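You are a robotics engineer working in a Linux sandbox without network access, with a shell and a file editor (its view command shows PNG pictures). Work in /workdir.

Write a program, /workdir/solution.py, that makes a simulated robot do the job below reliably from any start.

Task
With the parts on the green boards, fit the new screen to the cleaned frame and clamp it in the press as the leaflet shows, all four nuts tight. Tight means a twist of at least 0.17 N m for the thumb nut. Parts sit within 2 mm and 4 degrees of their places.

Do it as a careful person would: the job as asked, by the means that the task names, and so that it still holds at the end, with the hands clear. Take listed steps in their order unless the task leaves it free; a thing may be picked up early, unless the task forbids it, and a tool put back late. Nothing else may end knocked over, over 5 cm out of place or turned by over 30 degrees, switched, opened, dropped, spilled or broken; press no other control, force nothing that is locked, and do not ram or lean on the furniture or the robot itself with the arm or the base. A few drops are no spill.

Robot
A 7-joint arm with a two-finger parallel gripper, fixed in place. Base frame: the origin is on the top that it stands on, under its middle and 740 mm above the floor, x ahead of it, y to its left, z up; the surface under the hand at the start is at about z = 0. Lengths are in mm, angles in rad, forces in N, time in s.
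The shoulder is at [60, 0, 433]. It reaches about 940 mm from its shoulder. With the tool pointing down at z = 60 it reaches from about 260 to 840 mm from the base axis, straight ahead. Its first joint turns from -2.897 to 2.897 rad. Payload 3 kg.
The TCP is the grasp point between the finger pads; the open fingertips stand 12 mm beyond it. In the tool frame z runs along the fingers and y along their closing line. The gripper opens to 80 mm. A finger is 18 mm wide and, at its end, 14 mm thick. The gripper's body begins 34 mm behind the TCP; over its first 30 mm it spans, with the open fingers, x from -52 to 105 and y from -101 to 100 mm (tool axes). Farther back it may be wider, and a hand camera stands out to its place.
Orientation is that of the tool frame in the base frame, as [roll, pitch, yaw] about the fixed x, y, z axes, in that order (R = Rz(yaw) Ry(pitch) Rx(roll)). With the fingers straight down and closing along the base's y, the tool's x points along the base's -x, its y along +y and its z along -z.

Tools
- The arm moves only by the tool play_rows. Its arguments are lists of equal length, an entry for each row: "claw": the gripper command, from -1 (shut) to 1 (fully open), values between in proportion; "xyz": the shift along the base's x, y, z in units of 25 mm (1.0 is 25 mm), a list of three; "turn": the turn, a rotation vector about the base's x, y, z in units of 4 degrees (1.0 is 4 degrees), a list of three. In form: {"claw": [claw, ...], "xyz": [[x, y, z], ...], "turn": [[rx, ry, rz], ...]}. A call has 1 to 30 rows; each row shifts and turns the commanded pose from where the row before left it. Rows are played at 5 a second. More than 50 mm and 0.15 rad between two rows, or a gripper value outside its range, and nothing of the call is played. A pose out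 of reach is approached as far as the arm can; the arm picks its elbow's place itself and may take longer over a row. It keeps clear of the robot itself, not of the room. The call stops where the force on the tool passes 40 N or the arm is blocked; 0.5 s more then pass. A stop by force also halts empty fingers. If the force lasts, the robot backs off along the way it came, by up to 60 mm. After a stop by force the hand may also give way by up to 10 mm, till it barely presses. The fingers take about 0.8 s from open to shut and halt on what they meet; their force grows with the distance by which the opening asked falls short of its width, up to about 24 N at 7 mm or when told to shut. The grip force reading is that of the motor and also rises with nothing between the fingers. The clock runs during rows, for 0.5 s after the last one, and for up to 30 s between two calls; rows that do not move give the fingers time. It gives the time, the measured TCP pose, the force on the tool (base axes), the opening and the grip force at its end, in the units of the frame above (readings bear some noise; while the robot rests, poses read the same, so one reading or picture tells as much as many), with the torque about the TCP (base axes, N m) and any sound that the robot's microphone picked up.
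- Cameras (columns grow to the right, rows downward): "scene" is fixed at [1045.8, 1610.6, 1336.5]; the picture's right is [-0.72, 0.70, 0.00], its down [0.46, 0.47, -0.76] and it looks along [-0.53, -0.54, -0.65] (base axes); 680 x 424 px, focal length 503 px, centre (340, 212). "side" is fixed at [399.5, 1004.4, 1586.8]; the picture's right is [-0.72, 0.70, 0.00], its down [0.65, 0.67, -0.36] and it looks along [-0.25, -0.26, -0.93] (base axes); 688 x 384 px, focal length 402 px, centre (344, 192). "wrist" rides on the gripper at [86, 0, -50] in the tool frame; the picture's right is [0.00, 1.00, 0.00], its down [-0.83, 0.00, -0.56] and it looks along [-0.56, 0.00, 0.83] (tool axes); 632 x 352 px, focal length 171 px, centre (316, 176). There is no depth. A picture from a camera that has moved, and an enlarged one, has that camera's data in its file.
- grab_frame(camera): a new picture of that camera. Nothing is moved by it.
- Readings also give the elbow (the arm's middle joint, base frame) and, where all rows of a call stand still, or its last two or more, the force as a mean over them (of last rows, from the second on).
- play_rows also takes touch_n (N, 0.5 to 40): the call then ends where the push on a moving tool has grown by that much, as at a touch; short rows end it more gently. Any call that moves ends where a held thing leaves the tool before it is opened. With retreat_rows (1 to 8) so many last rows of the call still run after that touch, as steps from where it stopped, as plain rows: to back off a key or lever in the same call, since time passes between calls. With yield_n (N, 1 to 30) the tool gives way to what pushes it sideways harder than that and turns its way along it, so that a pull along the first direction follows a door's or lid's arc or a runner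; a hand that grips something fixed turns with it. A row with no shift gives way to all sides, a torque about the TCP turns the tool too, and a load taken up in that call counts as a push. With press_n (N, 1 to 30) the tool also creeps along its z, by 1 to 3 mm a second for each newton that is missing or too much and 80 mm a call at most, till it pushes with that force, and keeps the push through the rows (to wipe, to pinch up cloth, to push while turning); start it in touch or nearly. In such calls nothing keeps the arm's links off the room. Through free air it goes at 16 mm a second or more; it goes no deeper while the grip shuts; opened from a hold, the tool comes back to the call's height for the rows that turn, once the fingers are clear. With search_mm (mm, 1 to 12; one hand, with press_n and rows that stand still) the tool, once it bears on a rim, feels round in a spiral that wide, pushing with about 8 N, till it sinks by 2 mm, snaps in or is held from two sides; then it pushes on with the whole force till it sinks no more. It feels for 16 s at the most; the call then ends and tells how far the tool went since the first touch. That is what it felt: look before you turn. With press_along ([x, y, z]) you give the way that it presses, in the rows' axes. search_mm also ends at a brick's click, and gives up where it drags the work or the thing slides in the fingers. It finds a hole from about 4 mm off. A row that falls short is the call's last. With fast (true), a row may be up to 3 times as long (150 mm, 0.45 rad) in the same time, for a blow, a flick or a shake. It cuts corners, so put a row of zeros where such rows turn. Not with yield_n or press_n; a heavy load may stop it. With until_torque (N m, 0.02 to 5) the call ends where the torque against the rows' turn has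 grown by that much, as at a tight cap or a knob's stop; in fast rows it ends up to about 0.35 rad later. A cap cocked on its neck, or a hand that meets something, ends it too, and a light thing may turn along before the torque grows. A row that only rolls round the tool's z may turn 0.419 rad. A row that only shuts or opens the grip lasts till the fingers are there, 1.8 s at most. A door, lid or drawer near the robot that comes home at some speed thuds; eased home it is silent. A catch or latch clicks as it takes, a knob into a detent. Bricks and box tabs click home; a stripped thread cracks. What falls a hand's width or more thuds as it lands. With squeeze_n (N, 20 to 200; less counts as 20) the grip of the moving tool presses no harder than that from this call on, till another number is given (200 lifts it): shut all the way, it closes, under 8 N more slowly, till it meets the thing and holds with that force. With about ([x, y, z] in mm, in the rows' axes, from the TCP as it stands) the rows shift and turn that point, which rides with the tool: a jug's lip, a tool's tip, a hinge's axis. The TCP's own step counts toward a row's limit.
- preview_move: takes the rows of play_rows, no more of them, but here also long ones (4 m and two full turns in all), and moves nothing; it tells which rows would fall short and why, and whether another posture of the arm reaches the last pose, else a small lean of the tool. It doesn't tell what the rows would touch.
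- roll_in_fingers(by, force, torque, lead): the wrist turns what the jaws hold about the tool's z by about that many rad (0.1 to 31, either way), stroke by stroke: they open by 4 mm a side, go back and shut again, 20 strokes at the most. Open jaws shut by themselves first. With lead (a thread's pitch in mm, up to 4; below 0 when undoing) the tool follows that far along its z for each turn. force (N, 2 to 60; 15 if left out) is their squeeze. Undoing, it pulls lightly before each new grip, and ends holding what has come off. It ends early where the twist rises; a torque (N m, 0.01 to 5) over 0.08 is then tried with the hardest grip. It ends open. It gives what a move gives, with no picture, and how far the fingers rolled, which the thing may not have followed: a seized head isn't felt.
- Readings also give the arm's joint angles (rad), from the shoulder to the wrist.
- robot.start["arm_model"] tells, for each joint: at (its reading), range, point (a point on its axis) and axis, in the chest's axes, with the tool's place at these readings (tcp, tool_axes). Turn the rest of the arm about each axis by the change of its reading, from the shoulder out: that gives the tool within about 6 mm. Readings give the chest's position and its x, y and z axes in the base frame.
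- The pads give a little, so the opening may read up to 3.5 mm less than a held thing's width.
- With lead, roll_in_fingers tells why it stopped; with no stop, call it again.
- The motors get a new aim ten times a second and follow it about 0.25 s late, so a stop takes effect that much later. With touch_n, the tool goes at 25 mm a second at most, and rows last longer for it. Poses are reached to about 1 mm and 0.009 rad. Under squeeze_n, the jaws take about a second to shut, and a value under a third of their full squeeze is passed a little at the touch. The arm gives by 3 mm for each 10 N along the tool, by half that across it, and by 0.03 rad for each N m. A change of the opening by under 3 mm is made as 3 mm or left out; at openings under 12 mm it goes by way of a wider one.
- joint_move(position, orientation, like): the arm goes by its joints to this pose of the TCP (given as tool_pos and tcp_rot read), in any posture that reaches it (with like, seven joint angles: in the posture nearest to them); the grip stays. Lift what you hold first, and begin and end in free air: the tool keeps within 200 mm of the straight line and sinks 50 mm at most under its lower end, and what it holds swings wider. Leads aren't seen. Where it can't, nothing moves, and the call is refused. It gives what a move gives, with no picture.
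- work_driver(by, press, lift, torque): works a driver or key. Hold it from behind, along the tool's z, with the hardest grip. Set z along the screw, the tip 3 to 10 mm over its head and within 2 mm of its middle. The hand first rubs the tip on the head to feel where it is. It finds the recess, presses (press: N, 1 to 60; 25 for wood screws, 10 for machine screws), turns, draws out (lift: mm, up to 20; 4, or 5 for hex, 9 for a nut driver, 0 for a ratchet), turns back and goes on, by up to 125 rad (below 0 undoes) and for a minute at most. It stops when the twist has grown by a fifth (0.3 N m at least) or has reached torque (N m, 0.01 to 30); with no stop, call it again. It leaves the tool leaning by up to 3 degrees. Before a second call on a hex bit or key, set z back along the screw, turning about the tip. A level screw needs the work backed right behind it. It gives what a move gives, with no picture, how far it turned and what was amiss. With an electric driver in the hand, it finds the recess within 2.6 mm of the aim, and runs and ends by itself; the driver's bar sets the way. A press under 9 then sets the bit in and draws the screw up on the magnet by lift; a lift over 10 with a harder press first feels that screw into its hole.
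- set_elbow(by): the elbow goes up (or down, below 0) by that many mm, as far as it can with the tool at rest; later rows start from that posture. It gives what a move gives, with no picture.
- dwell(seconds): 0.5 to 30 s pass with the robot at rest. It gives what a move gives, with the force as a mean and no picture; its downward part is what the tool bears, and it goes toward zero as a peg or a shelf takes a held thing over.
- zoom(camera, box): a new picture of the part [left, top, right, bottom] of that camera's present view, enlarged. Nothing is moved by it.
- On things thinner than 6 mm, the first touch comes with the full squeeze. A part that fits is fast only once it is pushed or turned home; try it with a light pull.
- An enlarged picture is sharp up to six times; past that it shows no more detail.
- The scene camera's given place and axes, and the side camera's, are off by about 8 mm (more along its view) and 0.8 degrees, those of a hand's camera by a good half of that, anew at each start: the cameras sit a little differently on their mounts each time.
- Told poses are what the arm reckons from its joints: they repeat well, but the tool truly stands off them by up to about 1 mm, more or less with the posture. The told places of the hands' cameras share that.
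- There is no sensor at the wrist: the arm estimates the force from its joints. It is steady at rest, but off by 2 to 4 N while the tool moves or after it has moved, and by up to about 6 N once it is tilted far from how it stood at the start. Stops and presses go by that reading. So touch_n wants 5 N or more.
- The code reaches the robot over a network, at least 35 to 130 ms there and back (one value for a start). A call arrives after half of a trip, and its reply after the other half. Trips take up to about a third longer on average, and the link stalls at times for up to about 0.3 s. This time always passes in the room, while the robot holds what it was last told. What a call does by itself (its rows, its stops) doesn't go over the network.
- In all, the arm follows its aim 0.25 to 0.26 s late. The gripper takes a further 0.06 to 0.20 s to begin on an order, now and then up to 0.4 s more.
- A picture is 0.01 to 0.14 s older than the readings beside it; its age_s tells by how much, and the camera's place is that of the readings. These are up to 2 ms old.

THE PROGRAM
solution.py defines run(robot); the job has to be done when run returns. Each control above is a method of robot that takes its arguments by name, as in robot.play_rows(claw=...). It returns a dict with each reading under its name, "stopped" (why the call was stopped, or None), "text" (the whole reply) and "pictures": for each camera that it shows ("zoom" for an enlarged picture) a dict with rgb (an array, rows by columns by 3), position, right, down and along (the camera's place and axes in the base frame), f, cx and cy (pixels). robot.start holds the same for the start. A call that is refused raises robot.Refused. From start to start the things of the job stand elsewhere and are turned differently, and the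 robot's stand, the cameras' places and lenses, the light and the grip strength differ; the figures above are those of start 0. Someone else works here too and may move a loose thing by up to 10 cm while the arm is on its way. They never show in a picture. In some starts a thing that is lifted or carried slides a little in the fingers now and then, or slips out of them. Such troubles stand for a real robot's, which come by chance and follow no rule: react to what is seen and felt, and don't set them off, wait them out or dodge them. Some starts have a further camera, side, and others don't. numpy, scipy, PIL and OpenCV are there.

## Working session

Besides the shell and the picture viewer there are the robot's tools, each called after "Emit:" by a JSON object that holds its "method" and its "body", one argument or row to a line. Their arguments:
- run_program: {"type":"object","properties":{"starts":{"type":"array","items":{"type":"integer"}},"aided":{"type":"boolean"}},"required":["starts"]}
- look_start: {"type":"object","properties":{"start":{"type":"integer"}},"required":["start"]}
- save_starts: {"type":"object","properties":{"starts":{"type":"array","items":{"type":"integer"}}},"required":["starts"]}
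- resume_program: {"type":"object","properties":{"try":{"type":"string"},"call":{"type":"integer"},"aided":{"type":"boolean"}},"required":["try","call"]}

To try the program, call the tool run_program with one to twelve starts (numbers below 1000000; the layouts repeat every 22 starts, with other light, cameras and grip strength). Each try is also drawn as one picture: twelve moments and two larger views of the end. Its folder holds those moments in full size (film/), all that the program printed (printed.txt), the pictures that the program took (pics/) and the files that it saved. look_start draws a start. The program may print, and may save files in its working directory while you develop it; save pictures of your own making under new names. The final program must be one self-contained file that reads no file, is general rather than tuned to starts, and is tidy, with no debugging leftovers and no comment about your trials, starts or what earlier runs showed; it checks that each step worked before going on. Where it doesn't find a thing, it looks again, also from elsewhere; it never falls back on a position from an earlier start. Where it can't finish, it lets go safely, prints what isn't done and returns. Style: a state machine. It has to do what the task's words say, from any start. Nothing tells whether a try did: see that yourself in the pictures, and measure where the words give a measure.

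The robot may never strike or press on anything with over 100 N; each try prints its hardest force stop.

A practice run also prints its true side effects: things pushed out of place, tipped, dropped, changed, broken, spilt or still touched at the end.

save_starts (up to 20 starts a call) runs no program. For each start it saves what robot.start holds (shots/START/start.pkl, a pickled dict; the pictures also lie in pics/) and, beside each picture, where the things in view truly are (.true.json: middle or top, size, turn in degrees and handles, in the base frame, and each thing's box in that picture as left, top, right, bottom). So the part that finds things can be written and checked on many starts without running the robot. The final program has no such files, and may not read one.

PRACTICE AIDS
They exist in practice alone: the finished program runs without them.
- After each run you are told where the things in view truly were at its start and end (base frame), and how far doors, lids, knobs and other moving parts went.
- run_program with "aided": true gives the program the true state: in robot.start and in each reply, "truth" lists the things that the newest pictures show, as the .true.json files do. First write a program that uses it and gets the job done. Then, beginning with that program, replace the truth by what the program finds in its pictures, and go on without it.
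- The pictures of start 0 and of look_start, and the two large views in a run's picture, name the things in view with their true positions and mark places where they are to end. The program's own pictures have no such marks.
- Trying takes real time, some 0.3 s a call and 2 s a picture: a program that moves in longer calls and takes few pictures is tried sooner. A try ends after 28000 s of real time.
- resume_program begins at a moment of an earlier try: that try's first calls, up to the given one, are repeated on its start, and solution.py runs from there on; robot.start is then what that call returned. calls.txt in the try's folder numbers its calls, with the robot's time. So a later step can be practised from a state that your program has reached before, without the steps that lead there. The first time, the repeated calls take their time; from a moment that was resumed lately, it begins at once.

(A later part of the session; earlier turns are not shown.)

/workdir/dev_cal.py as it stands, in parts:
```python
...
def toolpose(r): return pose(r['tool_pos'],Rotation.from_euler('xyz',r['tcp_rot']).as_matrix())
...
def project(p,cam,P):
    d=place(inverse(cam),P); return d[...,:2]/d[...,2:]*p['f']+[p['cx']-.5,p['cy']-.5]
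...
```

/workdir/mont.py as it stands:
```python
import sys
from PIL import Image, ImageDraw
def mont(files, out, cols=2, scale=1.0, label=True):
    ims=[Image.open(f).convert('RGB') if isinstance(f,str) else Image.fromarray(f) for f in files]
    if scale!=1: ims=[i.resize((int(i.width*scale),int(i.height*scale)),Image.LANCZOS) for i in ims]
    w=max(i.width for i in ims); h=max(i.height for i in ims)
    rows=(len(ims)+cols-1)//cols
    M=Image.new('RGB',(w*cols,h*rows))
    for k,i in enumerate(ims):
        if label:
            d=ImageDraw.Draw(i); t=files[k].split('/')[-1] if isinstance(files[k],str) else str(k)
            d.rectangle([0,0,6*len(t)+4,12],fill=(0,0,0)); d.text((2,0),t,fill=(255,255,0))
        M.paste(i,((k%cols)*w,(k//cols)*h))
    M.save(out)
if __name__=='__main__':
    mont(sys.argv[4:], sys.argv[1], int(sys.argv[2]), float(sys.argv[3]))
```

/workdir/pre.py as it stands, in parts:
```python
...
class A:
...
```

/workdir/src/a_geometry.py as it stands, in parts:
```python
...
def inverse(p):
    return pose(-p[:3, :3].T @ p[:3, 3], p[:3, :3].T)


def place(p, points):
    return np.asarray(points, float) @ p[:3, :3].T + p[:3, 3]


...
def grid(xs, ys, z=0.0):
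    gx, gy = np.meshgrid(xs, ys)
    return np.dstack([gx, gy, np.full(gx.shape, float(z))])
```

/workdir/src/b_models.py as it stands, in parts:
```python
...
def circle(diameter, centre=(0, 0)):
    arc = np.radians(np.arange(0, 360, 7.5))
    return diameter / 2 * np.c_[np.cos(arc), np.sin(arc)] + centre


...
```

View /workdir/v/a.png

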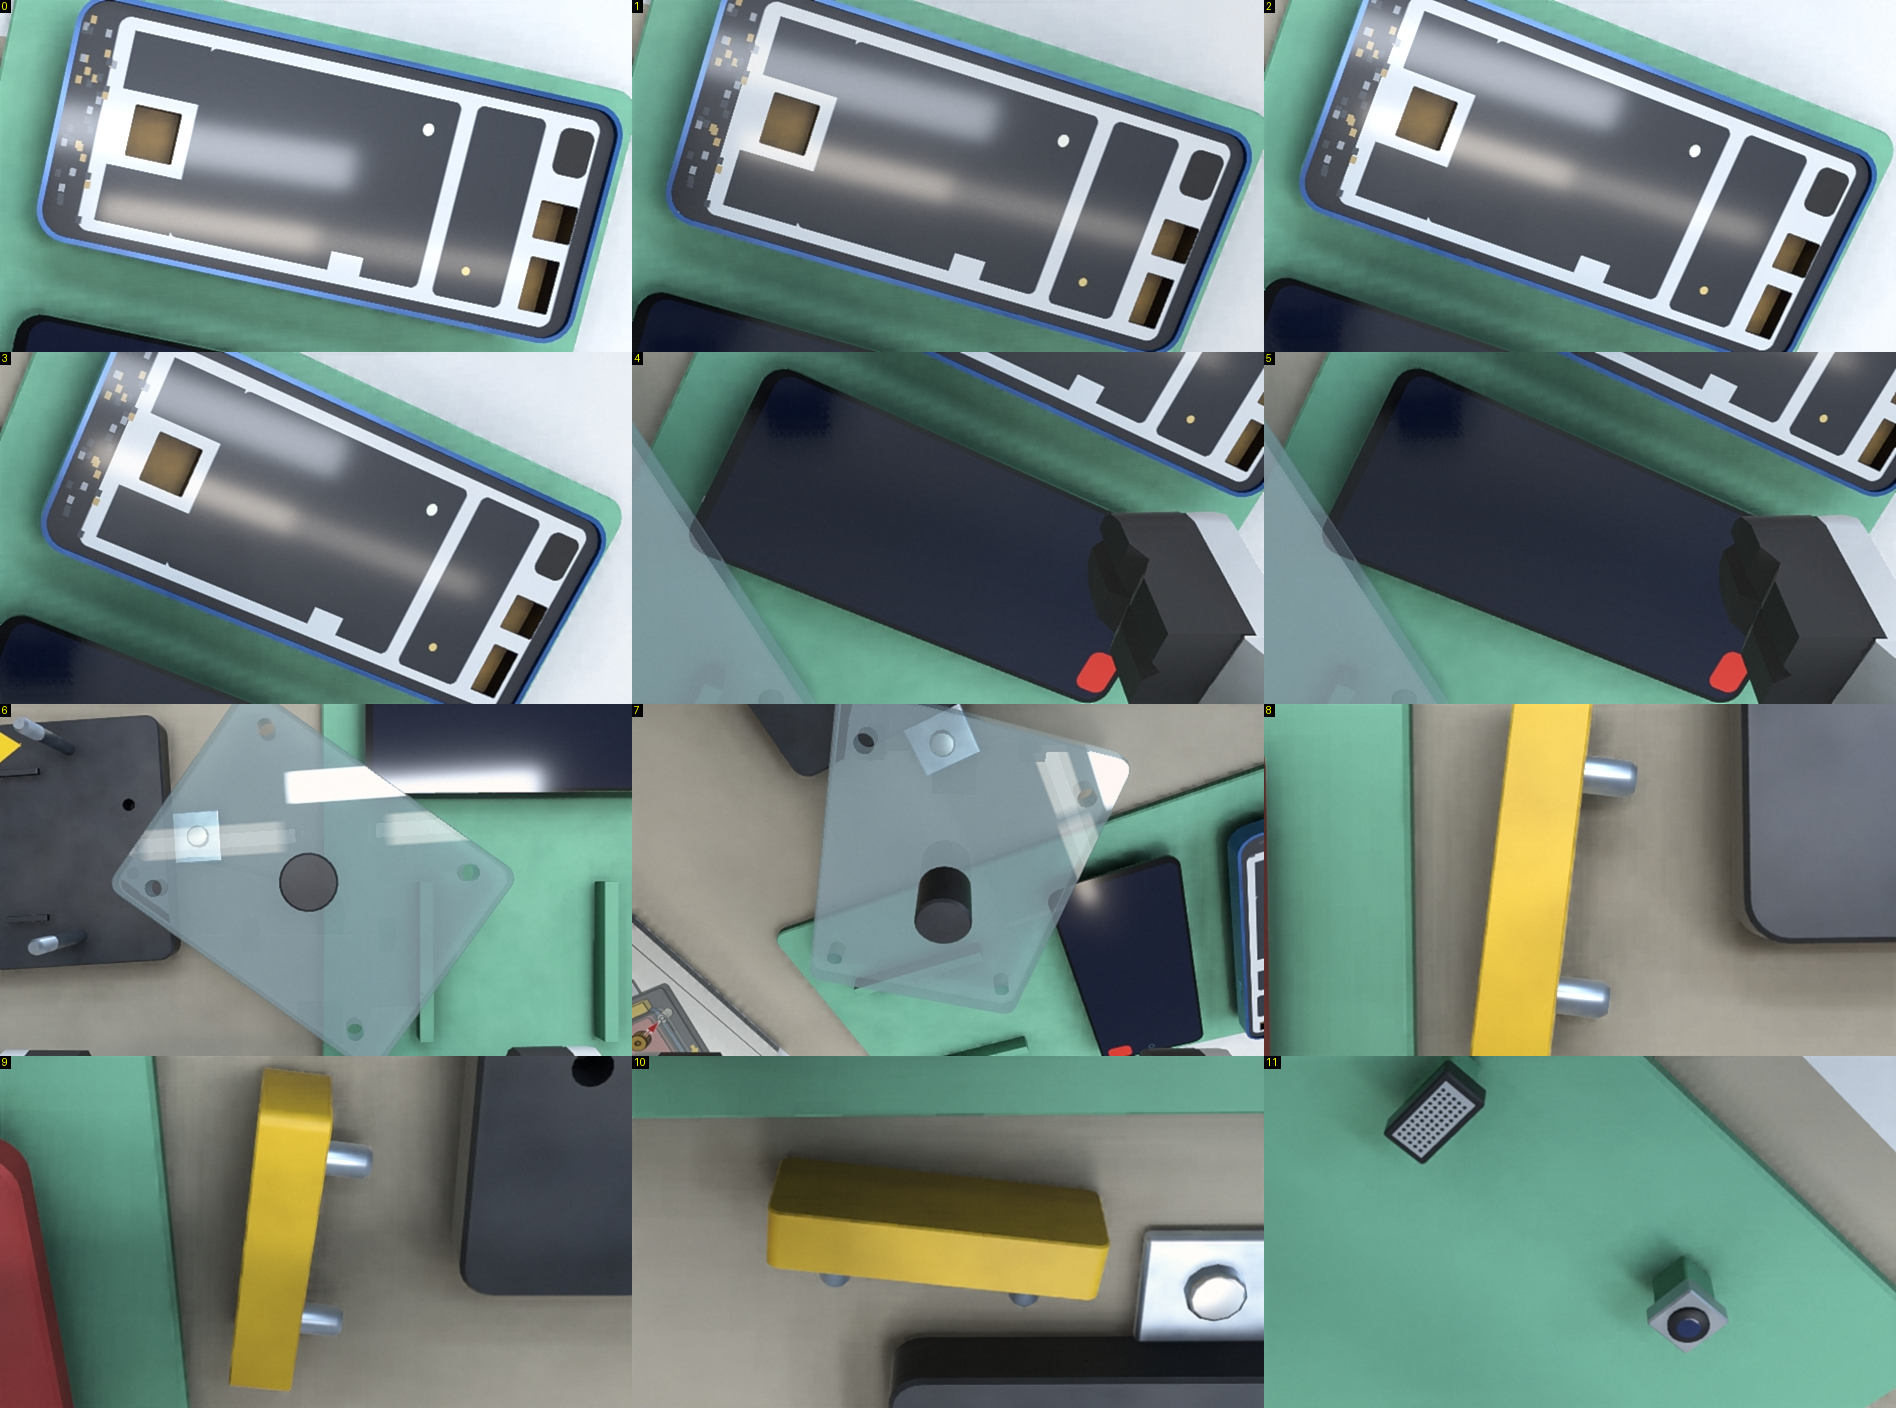

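View /workdir/v/b.png

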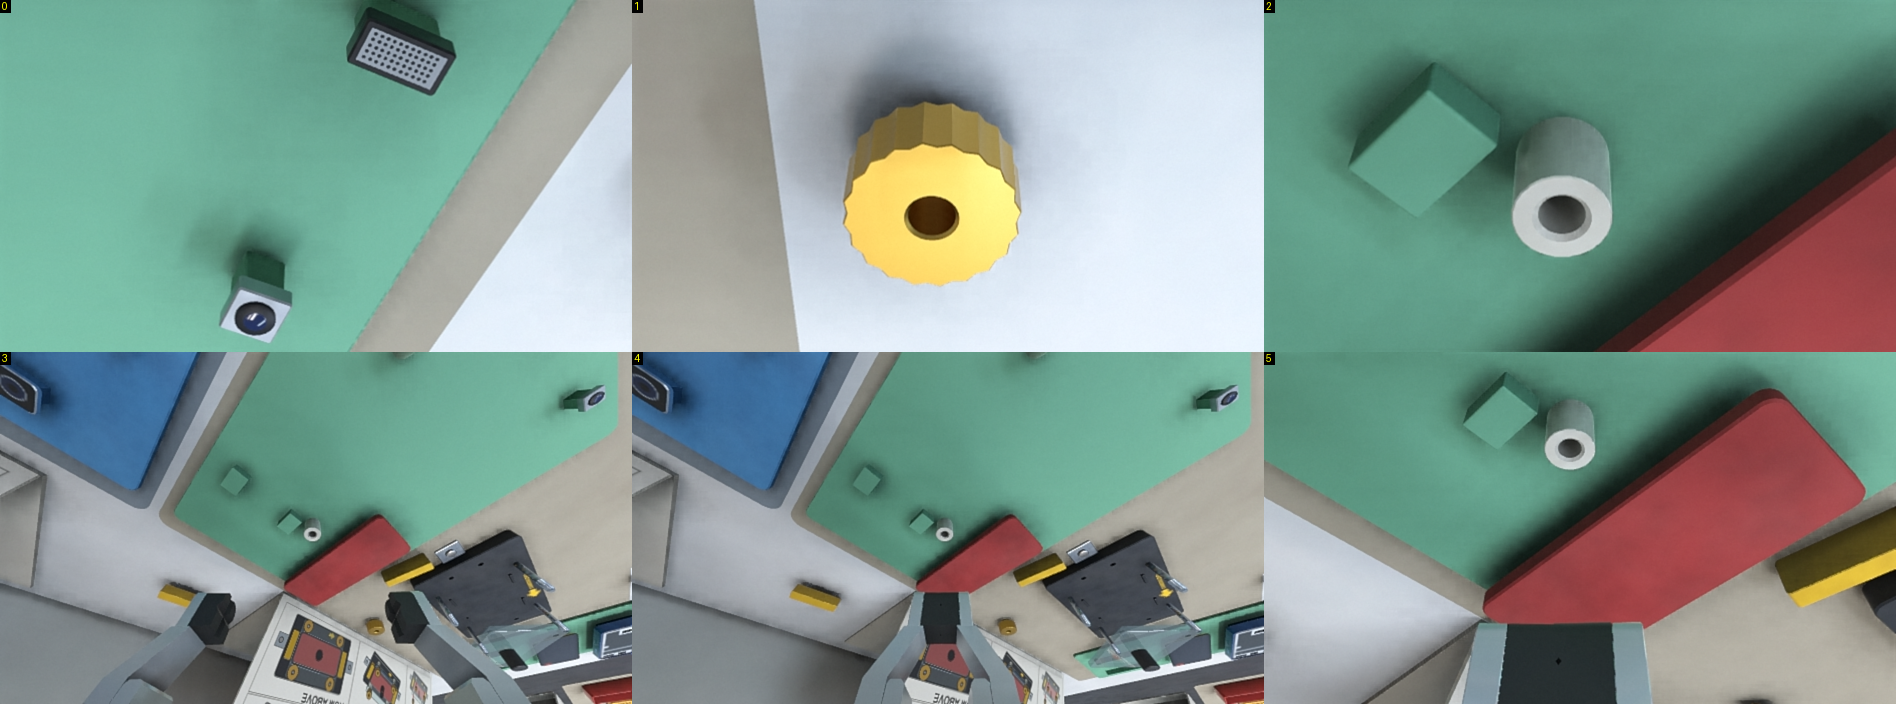

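```bash
cd /workdir && python3 mont.py v/a.png 3 1 runs/003_start0/pics/0{03,04,05,06,07,08,09,10,11}_zoom.png; python3 - <<'E'
import pickle,json
L=pickle.load(open('runs/009_start12/log.pkl','rb'))
print(L['truth'][0])
print(L['log'][0]['pose'].keys())
print(L['log'][0]['pose']['text'])
s=pickle.load(open('shots/0/start.pkl','rb'))
print(s.keys()); print(s['arm_model'])
print({k:v for k,v in s['pictures']['wrist'].items() if k!='rgb'})
E
```

```text
{'name': 'cleaned phone frame', 'centre': [684.0, 544.0, 17.0], 'size': [136.0, 60.0, 8.0], 'yaw': -144.0, 'tilt': 0, 'foot_top_z': [13.0, 21.0]}
dict_keys(['stopped', 'text', 't', 'tool_pos', 'tcp_rot', 'ft_force', 'mean force', 'ft_torque', 'opening', 'finger_force', 'joint angles', 'elbow', 'chest position', 'chest axes'])
t: 6.9
tool_pos: [567.4, 293.4, 130.4]
tcp_rot: [-3.14, -0.262, -2.36]
ft_force: [0.8, -0.9, 0.1]
mean force: [0.84, -0.88, 0.04]
ft_torque: [-0.14, -0.01, -0.31]
opening: 80.0
finger_force: 0.1
joint angles: [0.393, 0.707, 0.154, 1.834, -0.218, 0.873, -0.096]
elbow: [301.9, 114.0, 619.9]
chest position: [-0.1, 0.0, 433.0]
chest axes: [[1.0, 0.0, 0.0], [0.0, 1.0, 0.0], [0.0, 0.0, 1.0]]
dict_keys(['stopped', 'text', 't', 'tool_pos', 'tcp_rot', 'ft_force', 'ft_torque', 'opening', 'finger_force', 'joint angles', 'elbow', 'chest position', 'chest axes', 'pictures', 'arm_model'])
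{'at': [0.48799, 0.08465, -0.00227, 2.36265, 0.00017, 0.69412, 0.48503], 'range': [[-2.86234, 2.86234], [-1.72788, 1.72788], [-2.86234, 2.86234], [0.10472, 3.03687], [-2.86234, 2.86234], [-0.57596, 3.12414], [-3.64774, 2.07694]], 'point': [[60.0, 0.0, 0.0], [60.0, 0.0, 0.0], [83.6, 12.5, 314.9], [156.3, 50.9, 307.9], [429.7, 195.2, 65.6], [429.7, 195.2, 65.6], [507.5, 236.2, -41.4]], 'axis': [[0.0, 0.0, 1.0], [-0.4689, 0.8833, 0.0], [0.0747, 0.0397, 0.9964], [-0.4668, 0.8843, -0.0002], [0.5659, 0.2986, -0.7685], [-0.4667, 0.8844, 0.0], [0.0001, 0.0, -1.0]], 'slides': [False, False, False, False, False, False, False], 'tcp': [507.5, 236.2, -141.4], 'tool_axes': [[-1.0, -0.0006, -0.0001], [-0.0006, 1.0, 0.0], [0.0001, 0.0, -1.0]]}
{'position': array([422.2, 236.5, 342.4]), 'right': array([-1.4e-03,  1.0e+00, -9.0e-04]), 'down': array([0.827 , 0.0016, 0.5621]), 'along': array([ 0.5621,  0.    , -0.827 ]), 'f': 171.1, 'cx': 316.0, 'cy': 176.0, 'age_s': 0.028}
```

View /workdir/v/a.png

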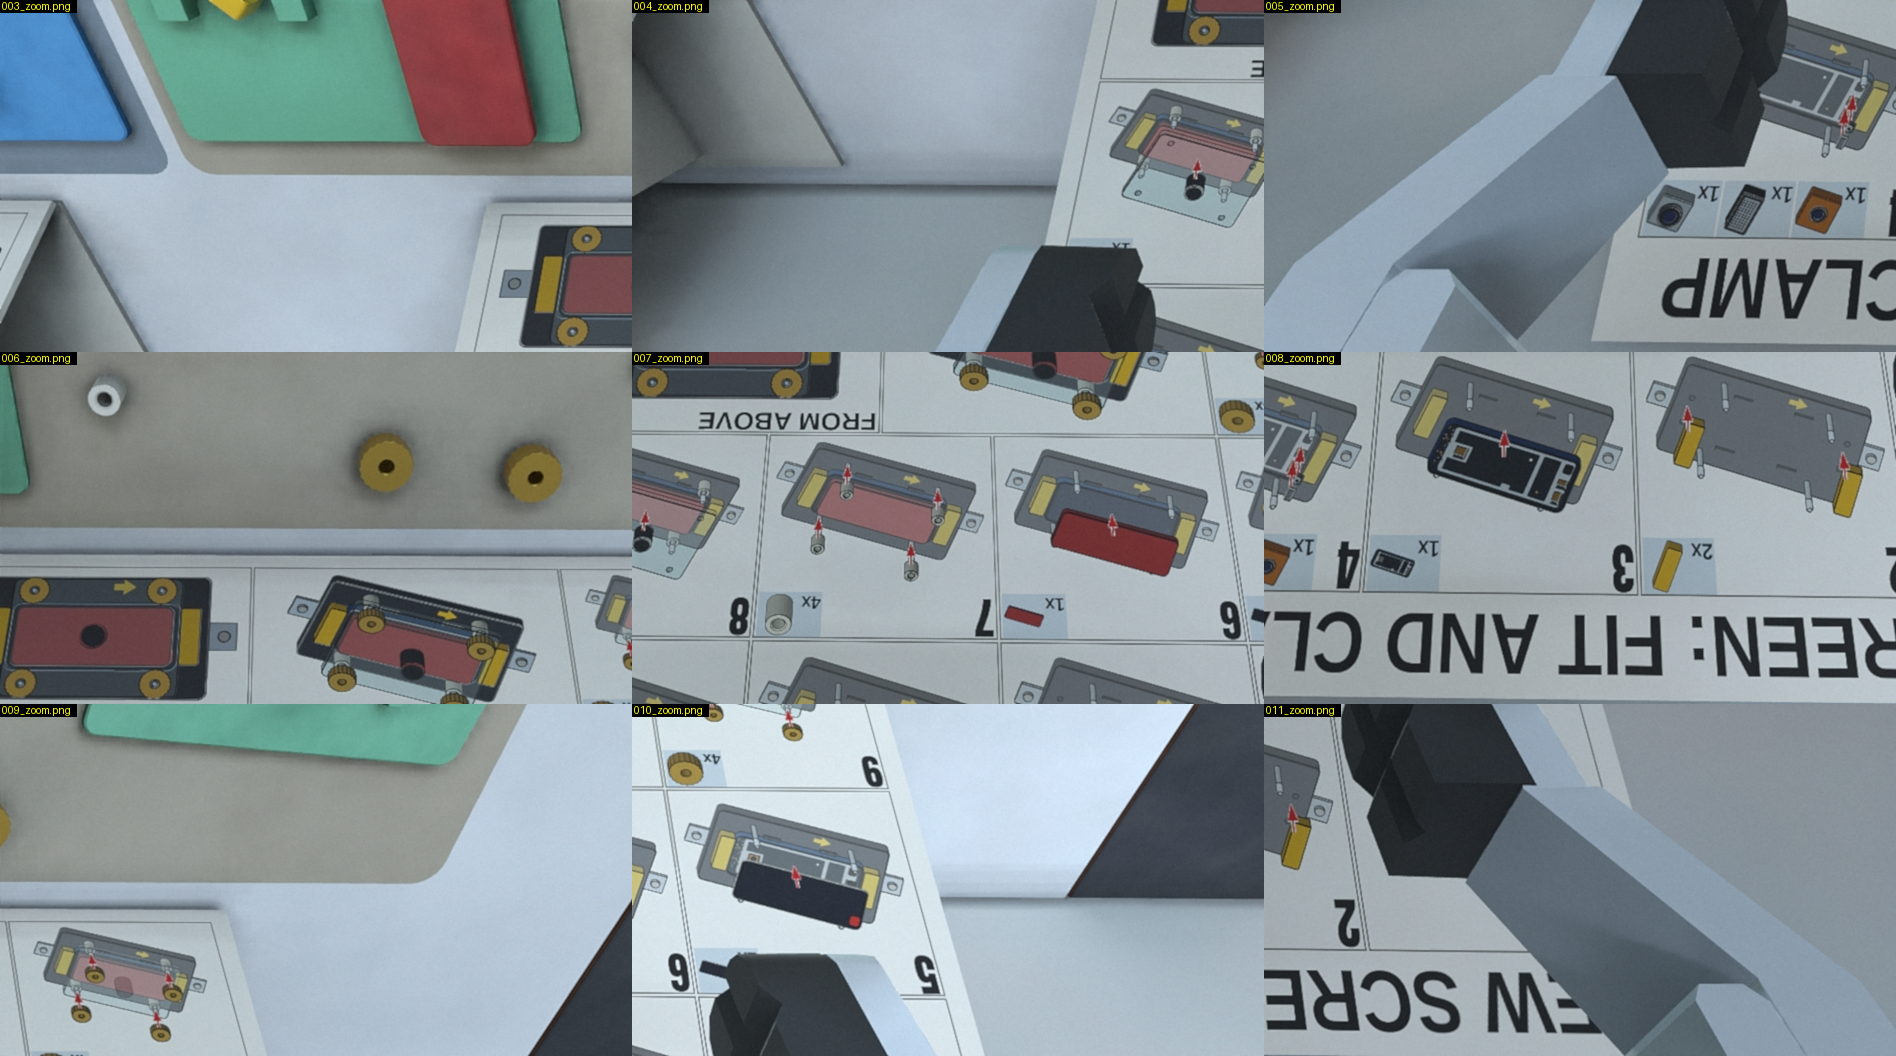

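```bash
cd /workdir && cat > truthtab.py <<'E'
import pickle,json,glob,numpy as np
def truth(i):
    T={}
    fs=glob.glob(f'runs/00[59]_start{i}/log.pkl')
    for f in fs:
        for t in pickle.load(open(f,'rb'))['truth']: T[(t['name'],tuple(t['centre']))]=t
    for f in glob.glob(f'shots/{i}/pics/*.true.json'):
        j=json.load(open(f)); j=j['things'] if isinstance(j,dict) else j
        for t in j: T[(t['name'],tuple(t['centre']))]=t
    return list(T.values())
if __name__=='__main__':
  ALL={}
  for i in range(20):
    T=truth(i); ALL[i]=T
    pad=[t for t in T if 'pad' in t['name']][0]; yaw=round(pad['yaw']/45)*45
    f=np.array([np.cos(np.radians(yaw)),np.sin(np.radians(yaw)),0]); u=np.array([-f[1],f[0],0])
    c=np.array(pad['centre'])*[1,1,0]-f*88+u*180
    s=f'{i} h{yaw+90} c({c[0]:.0f},{c[1]:.0f}):'
    for t in sorted(T,key=lambda t:t['name']):
        d=np.array(t['centre'])-c; n=t['name'].split()[-1][:3]
        if n in('pad','ear','cam'): continue
        s+=f" {n}({d@u:.0f},{-d@f:.0f}"+(f",z{d[2]:.0f}" if n in('sto','rea') or d[2]>9 and n in('nut','sle') else '')+(f",T{t['tilt']}" if t['tilt']>1 else '')+')'
    print(s)
  pickle.dump(ALL,open('truth_all.pkl','wb'))
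E
python3 truthtab.py
```

```text
0 h45 c(600,185): fra(244,130) sto(-43,117,z9) sto(-280,-70,z13,T90) pla(270,-16) scr(237,53) sle(15,117) sle(-94,-106) sle(-115,58) sle(-46,-67) nut(32,-137) nut(101,-142) nut(72,157) nut(-118,112,z12,T90)
1 h45 c(628,294): fra(187,191) sto(20,221,z9) sto(-284,-34,z14) rea(-287,-80,z7) pla(135,7) scr(198,114) sle(-242,-186) sle(-131,212) sle(-13,178) sle(-150,114,z13) nut(-7,98) nut(-38,-118) nut(-299,202) nut(-239,-281)
2 h90 c(292,400): fra(280,77) sto(29,-82,z9) sto(-273,-20,z14) rea(-378,-39,z7) pla(328,-55) scr(276,-1) sle(-90,93) sle(-321,85,z13) sle(-38,-111) sle(-84,-126) nut(141,-113) nut(-274,-229) nut(-34,110)
3 h90 c(294,505): pla(-398,-46) gla(-420,-121) fra(218,183) sto(-297,-108,z14) sto(-303,-21,z14) rea(-222,31,z7) boa(-390,24) lea(20,-285) boa(242,86) pla(290,33) scr(237,107) sle(112,-153) sle(37,-104) nut(-42,-117) nut(28,154) nut(-241,-261) nut(-99,-85) boa(-232,-16)
4 h45 c(494,150): gla(-420,-121) fra(294,109) sto(-24,-116,z9) sto(-261,-125,z14) rea(-116,-58,z2) lea(29,-277) boa(270,12) pla(350,-49,T9) scr(276,33,T9) sle(-8,129) sle(-109,87) sle(-171,75,z13) nut(99,-117) nut(-131,15,z10,T43) nut(-100,-123) nut(-140,200) boa(-232,-17)
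5 h45 c(494,150): fra(282,92) sto(-89,94,z9) sto(-248,-115,z14,T3) lea(20,-285) boa(261,-5) pla(265,-36) scr(265,16) sle(-266,4,z13) sle(-238,-50,z13) sle(-70,-84) sle(5,-133) nut(-103,293) nut(-325,89,z13) nut(-29,178) nut(-116,186) boa(-232,-17)
6 h45 c(600,256): fra(246,166) sto(-283,-183,z9) sto(-46,-115,z9) rea(-189,159,z2) lea(20,-285) boa(250,66) pla(258,38) scr(249,88) sle(-49,187) sle(-336,112,T90) sle(-119,114) sle(-120,-123) nut(37,116) nut(-82,114) nut(-230,215) nut(-133,202) boa(-232,-17)
7 h45 c(565,291): fra(253,114) sto(-116,-47,z8,T90) sto(-271,-257,z9) lea(24,-270) boa(246,15) pla(154,-24,T2) scr(249,36) sle(-232,-76,z13) sle(-278,42,z13) sle(-343,64,T90) nut(105,149) nut(-41,-139) nut(-58,163) nut(-223,172) boa(-232,-16)
8 h90 c(294,505): pla(-420,-14) fra(234,71) sto(-85,82,z9) sto(-257,-23,z14) rea(-409,-89,z7) boa(-414,56) lea(20,-285) boa(231,-28) pla(275,-87) scr(232,-6) sle(105,25,T90) nut(29,78) nut(22,-100) nut(-55,-108) boa(-232,-16)
9 h45 c(530,185): fra(234,176) sto(-274,3,z14) sto(-5,-131,z9) rea(-81,-46,z14) pla(227,44) scr(234,99) sle(-336,-131,T90) sle(-165,222) sle(-242,-236) sle(63,145) nut(63,-128) nut(-96,91) nut(-36,78) nut(-203,61,z13) boa(-232,-16)
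10 h90 c(244,555): fra(228,67) sto(-256,-240,z9) sto(-174,201,z9) boa(-390,24) lea(20,-285) boa(227,-33) pla(158,-59,T2) scr(227,-11,T2) sle(-22,231) sle(-60,87) sle(-108,153) sle(-41,-96) nut(-240,-131,z13) nut(49,-139) nut(-243,-34,z13) nut(-295,-32,z13) boa(-232,-16)
11 h45 c(565,220): gla(-434,-117) fra(177,180) sto(3,-84,z9) sto(-268,-212,z9) rea(-390,-29,z11,T54) lea(20,-284) boa(203,84) pla(300,23,T6) scr(197,105) sle(-53,-90) sle(-109,143) sle(-34,-152) nut(-80,235) nut(-63,107) nut(-82,295) nut(-87,-139)
12 h45 c(565,291): fra(263,95) sto(-157,23,z14) sto(-220,-224,z9) rea(-242,-55,z7) lea(43,-277) boa(248,-4) pla(269,-38) scr(251,18) sle(-8,119) sle(-86,-134) sle(-102,117) sle(-246,259) nut(-34,214) nut(55,102) nut(-41,-121) nut(-301,13,z13) boa(-232,-16)
13 h90 c(294,605): pla(-398,-46) gla(-420,-121) fra(169,184) sto(-247,42,z14) sto(-23,79,z9) rea(31,101,z2) boa(-390,24) lea(9,-275) boa(218,96) pla(202,77,T2) scr(207,116,T2) sle(-15,-114) sle(-319,-192) sle(-324,29,z13) sle(-201,60,z13) nut(-244,-264) nut(-139,119,z13) nut(-34,194) nut(-275,163) boa(-232,-16)
14 h45 c(553,299): fra(239,190) sto(-53,65,z9) sto(-308,-38,z14) rea(-275,222,z2) pla(292,47) scr(249,112) sle(-116,261) sle(-191,69,z13) sle(-213,258) sle(92,-81) nut(-240,-35,z13) nut(-286,-126,z13) nut(-86,166) nut(81,-134) boa(-229,-14)
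15 h45 c(565,150): fra(282,94) spe(-378,99) sto(-250,-86,z16) sto(-81,-128,z9) rea(-280,-70,z7) lea(-1,-280) boa(268,-5) pla(31,104,T5) scr(272,17) sle(-294,170) sle(-167,193) sle(-300,17,z13) sle(69,-91) nut(-285,-153,z13) nut(-264,84,z13) nut(33,-140) nut(-99,203) boa(-232,-16)
16 h90 c(305,504): pla(-406,-17) gla(-419,-94) fra(287,166) sto(-92,-67,z8,T90) sto(-158,54,z14) rea(-376,-57,z7) boa(-407,54) lea(21,-274) boa(265,69) pla(-15,118,T6) scr(270,90) sle(-85,-119) sle(53,-128) sle(-196,59,z13) sle(-156,124,z13) nut(-277,-150,z13) nut(-36,-60) nut(-105,267) nut(-151,173) boa(-234,-17)
17 h90 c(303,501): pla(-394,-37) fra(231,173) spe(-374,108) sto(-251,44,z14) sto(-292,-142,z14) rea(59,-58,z2) boa(-386,33) lea(24,-276) boa(251,75) pla(302,12) scr(247,97) sle(23,166) sle(-137,222) sle(-11,-99) sle(94,-125) nut(-204,177) nut(-60,159) nut(39,-120) nut(-55,-97) boa(-232,-15)
18 h45 c(545,228): fra(207,90) sto(-300,15,z14) sto(-273,83,z14) rea(-181,128,z5,T37) lea(53,-286) boa(246,-2) pla(319,12,T8) scr(238,19,T8) sle(60,68) sle(67,134) sle(-63,68) sle(-89,-94) nut(-58,111) nut(-2,-142) nut(-147,22,z13) nut(-110,211) boa(-229,-14)
19 h-45 c(220,-565): pla(-398,-46) fra(273,102) spe(-377,99) sto(-239,202,z9) sto(-179,51,z14) rea(-345,167,z2) lea(69,-272) boa(270,2) pla(273,-31) scr(271,24) sle(121,157) sle(-68,90) sle(-35,84) sle(-144,67,z13) nut(-225,-226) nut(-82,311) nut(-42,-90) nut(-106,19) boa(-232,-15)
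```

```bash
cd /workdir && cat > t4.py <<'E'
from dev_cal import *
from mont import mont
C={c[0]:c for c in pickle.load(open('cal3.pkl','rb'))}
ims=[]
for i in (12,15,16,19):
    L=pickle.load(open(f'runs/009_start{i}/log.pkl','rb')); _,P,mo,sc=C[i]
    g=place(P,grid(np.arange(-600,520,1.2),np.arange(420,-420,-1.2),-10)); out=np.zeros(g.shape,'u1'); best=np.full(g.shape[:2],1e9)
    for l in L['log']:
        if l.get('tag')!='survey': continue
        cam=toolpose(l['pose'])@mo; p=l['pic']; uv=project(p,cam,g).astype('f4')
        d=np.linalg.norm(g-cam[:3,3],axis=2); ok=(uv[...,0]>0)&(uv[...,0]<631)&(uv[...,1]>0)&(uv[...,1]<351)&(d<best)
        out[ok]=cv2.remap(p['rgb'],uv[...,0],uv[...,1],1)[ok]; best[ok]=d[ok]
    b=place(inverse(P),[0,0,0]); cv2.circle(out,(int((b[0]+600)/1.2),int((420-b[1])/1.2)),6,(255,0,255),-1)
    ims.append(out)
mont(ims,'v/a.png',2)
E
python3 t4.py
```

```text
(no output)
```

View /workdir/v/a.png

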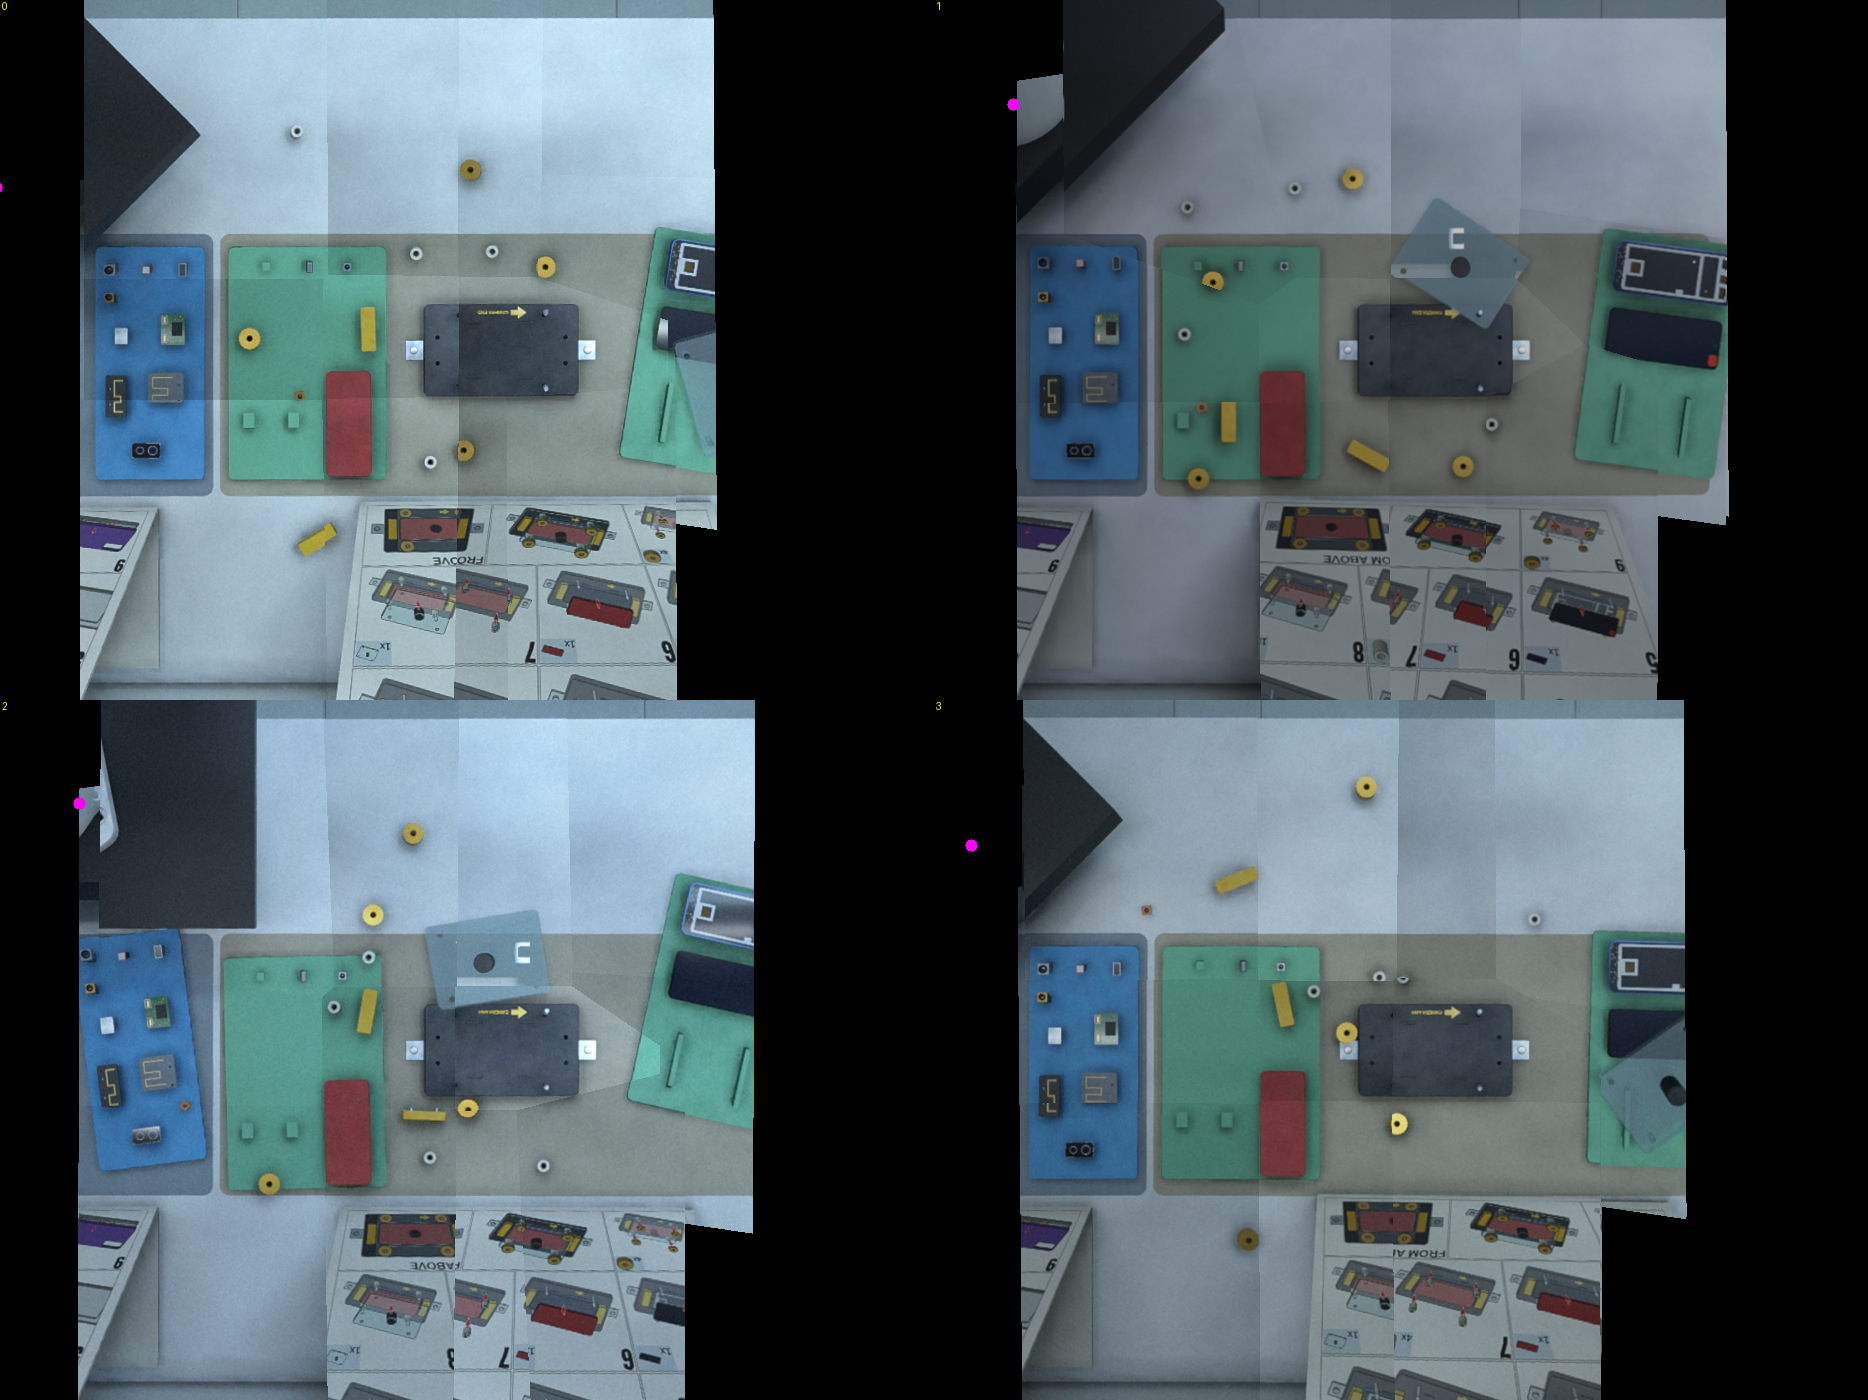

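```bash
cd /workdir && cat > t5.py <<'E'
from dev_cal import *
from mont import mont
C={c[0]:c for c in pickle.load(open('cal3.pkl','rb'))}
def planeview(p,cam,o,ex,ey,xr,yr,res,step):
    xs=np.arange(xr[0],xr[1],res); ys=np.arange(yr[1],yr[0],-res); A,B=np.meshgrid(xs,ys)
    uv=project(p,cam,np.asarray(o,float)+A[...,None]*ex+B[...,None]*ey).astype('f4')
    im=cv2.remap(p['rgb'],uv[...,0],uv[...,1],cv2.INTER_CUBIC); im=(255*(im/255.)**.6).astype('u1'); ov=im.copy()
    for x in np.arange(np.ceil(xr[0]/step)*step,xr[1],step):
        u=int(round((x-xr[0])/res)); cv2.line(ov,(u,0),(u,im.shape[0]),(255,0,255),1); cv2.putText(im,f'{x:g}',(u+2,10),0,.4,(255,0,0))
    for y in np.arange(np.ceil(yr[0]/step)*step,yr[1],step):
        v=int(round((yr[1]-y)/res)); cv2.line(ov,(0,v),(im.shape[1],v),(255,0,255),1); cv2.putText(im,f'{y:g}',(2,v-2),0,.4,(255,0,0))
    return cv2.addWeighted(im,.8,ov,.2,0)
if __name__=='__main__':
  ims=[]
  for i in (12,):
    L=pickle.load(open(f'runs/009_start{i}/log.pkl','rb')); _,P,mo,sc=C[i]
    for l in L['log']:
        if l.get('tag')=='finger':
            print(l['pose']['opening'])
            ims.append(planeview(l['pic'],mo,[9,0,0],Y,Z,(-70,20),(-45,20),.1,5))
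            ims.append(cv2.resize((255*(l['pic']['rgb']/255.)**.6).astype('u1'),None,fx=1.42,fy=1.42))
  mont(ims,'v/a.png',2)
E
python3 t5.py
```

```text
80.0
40.0
8.0
```

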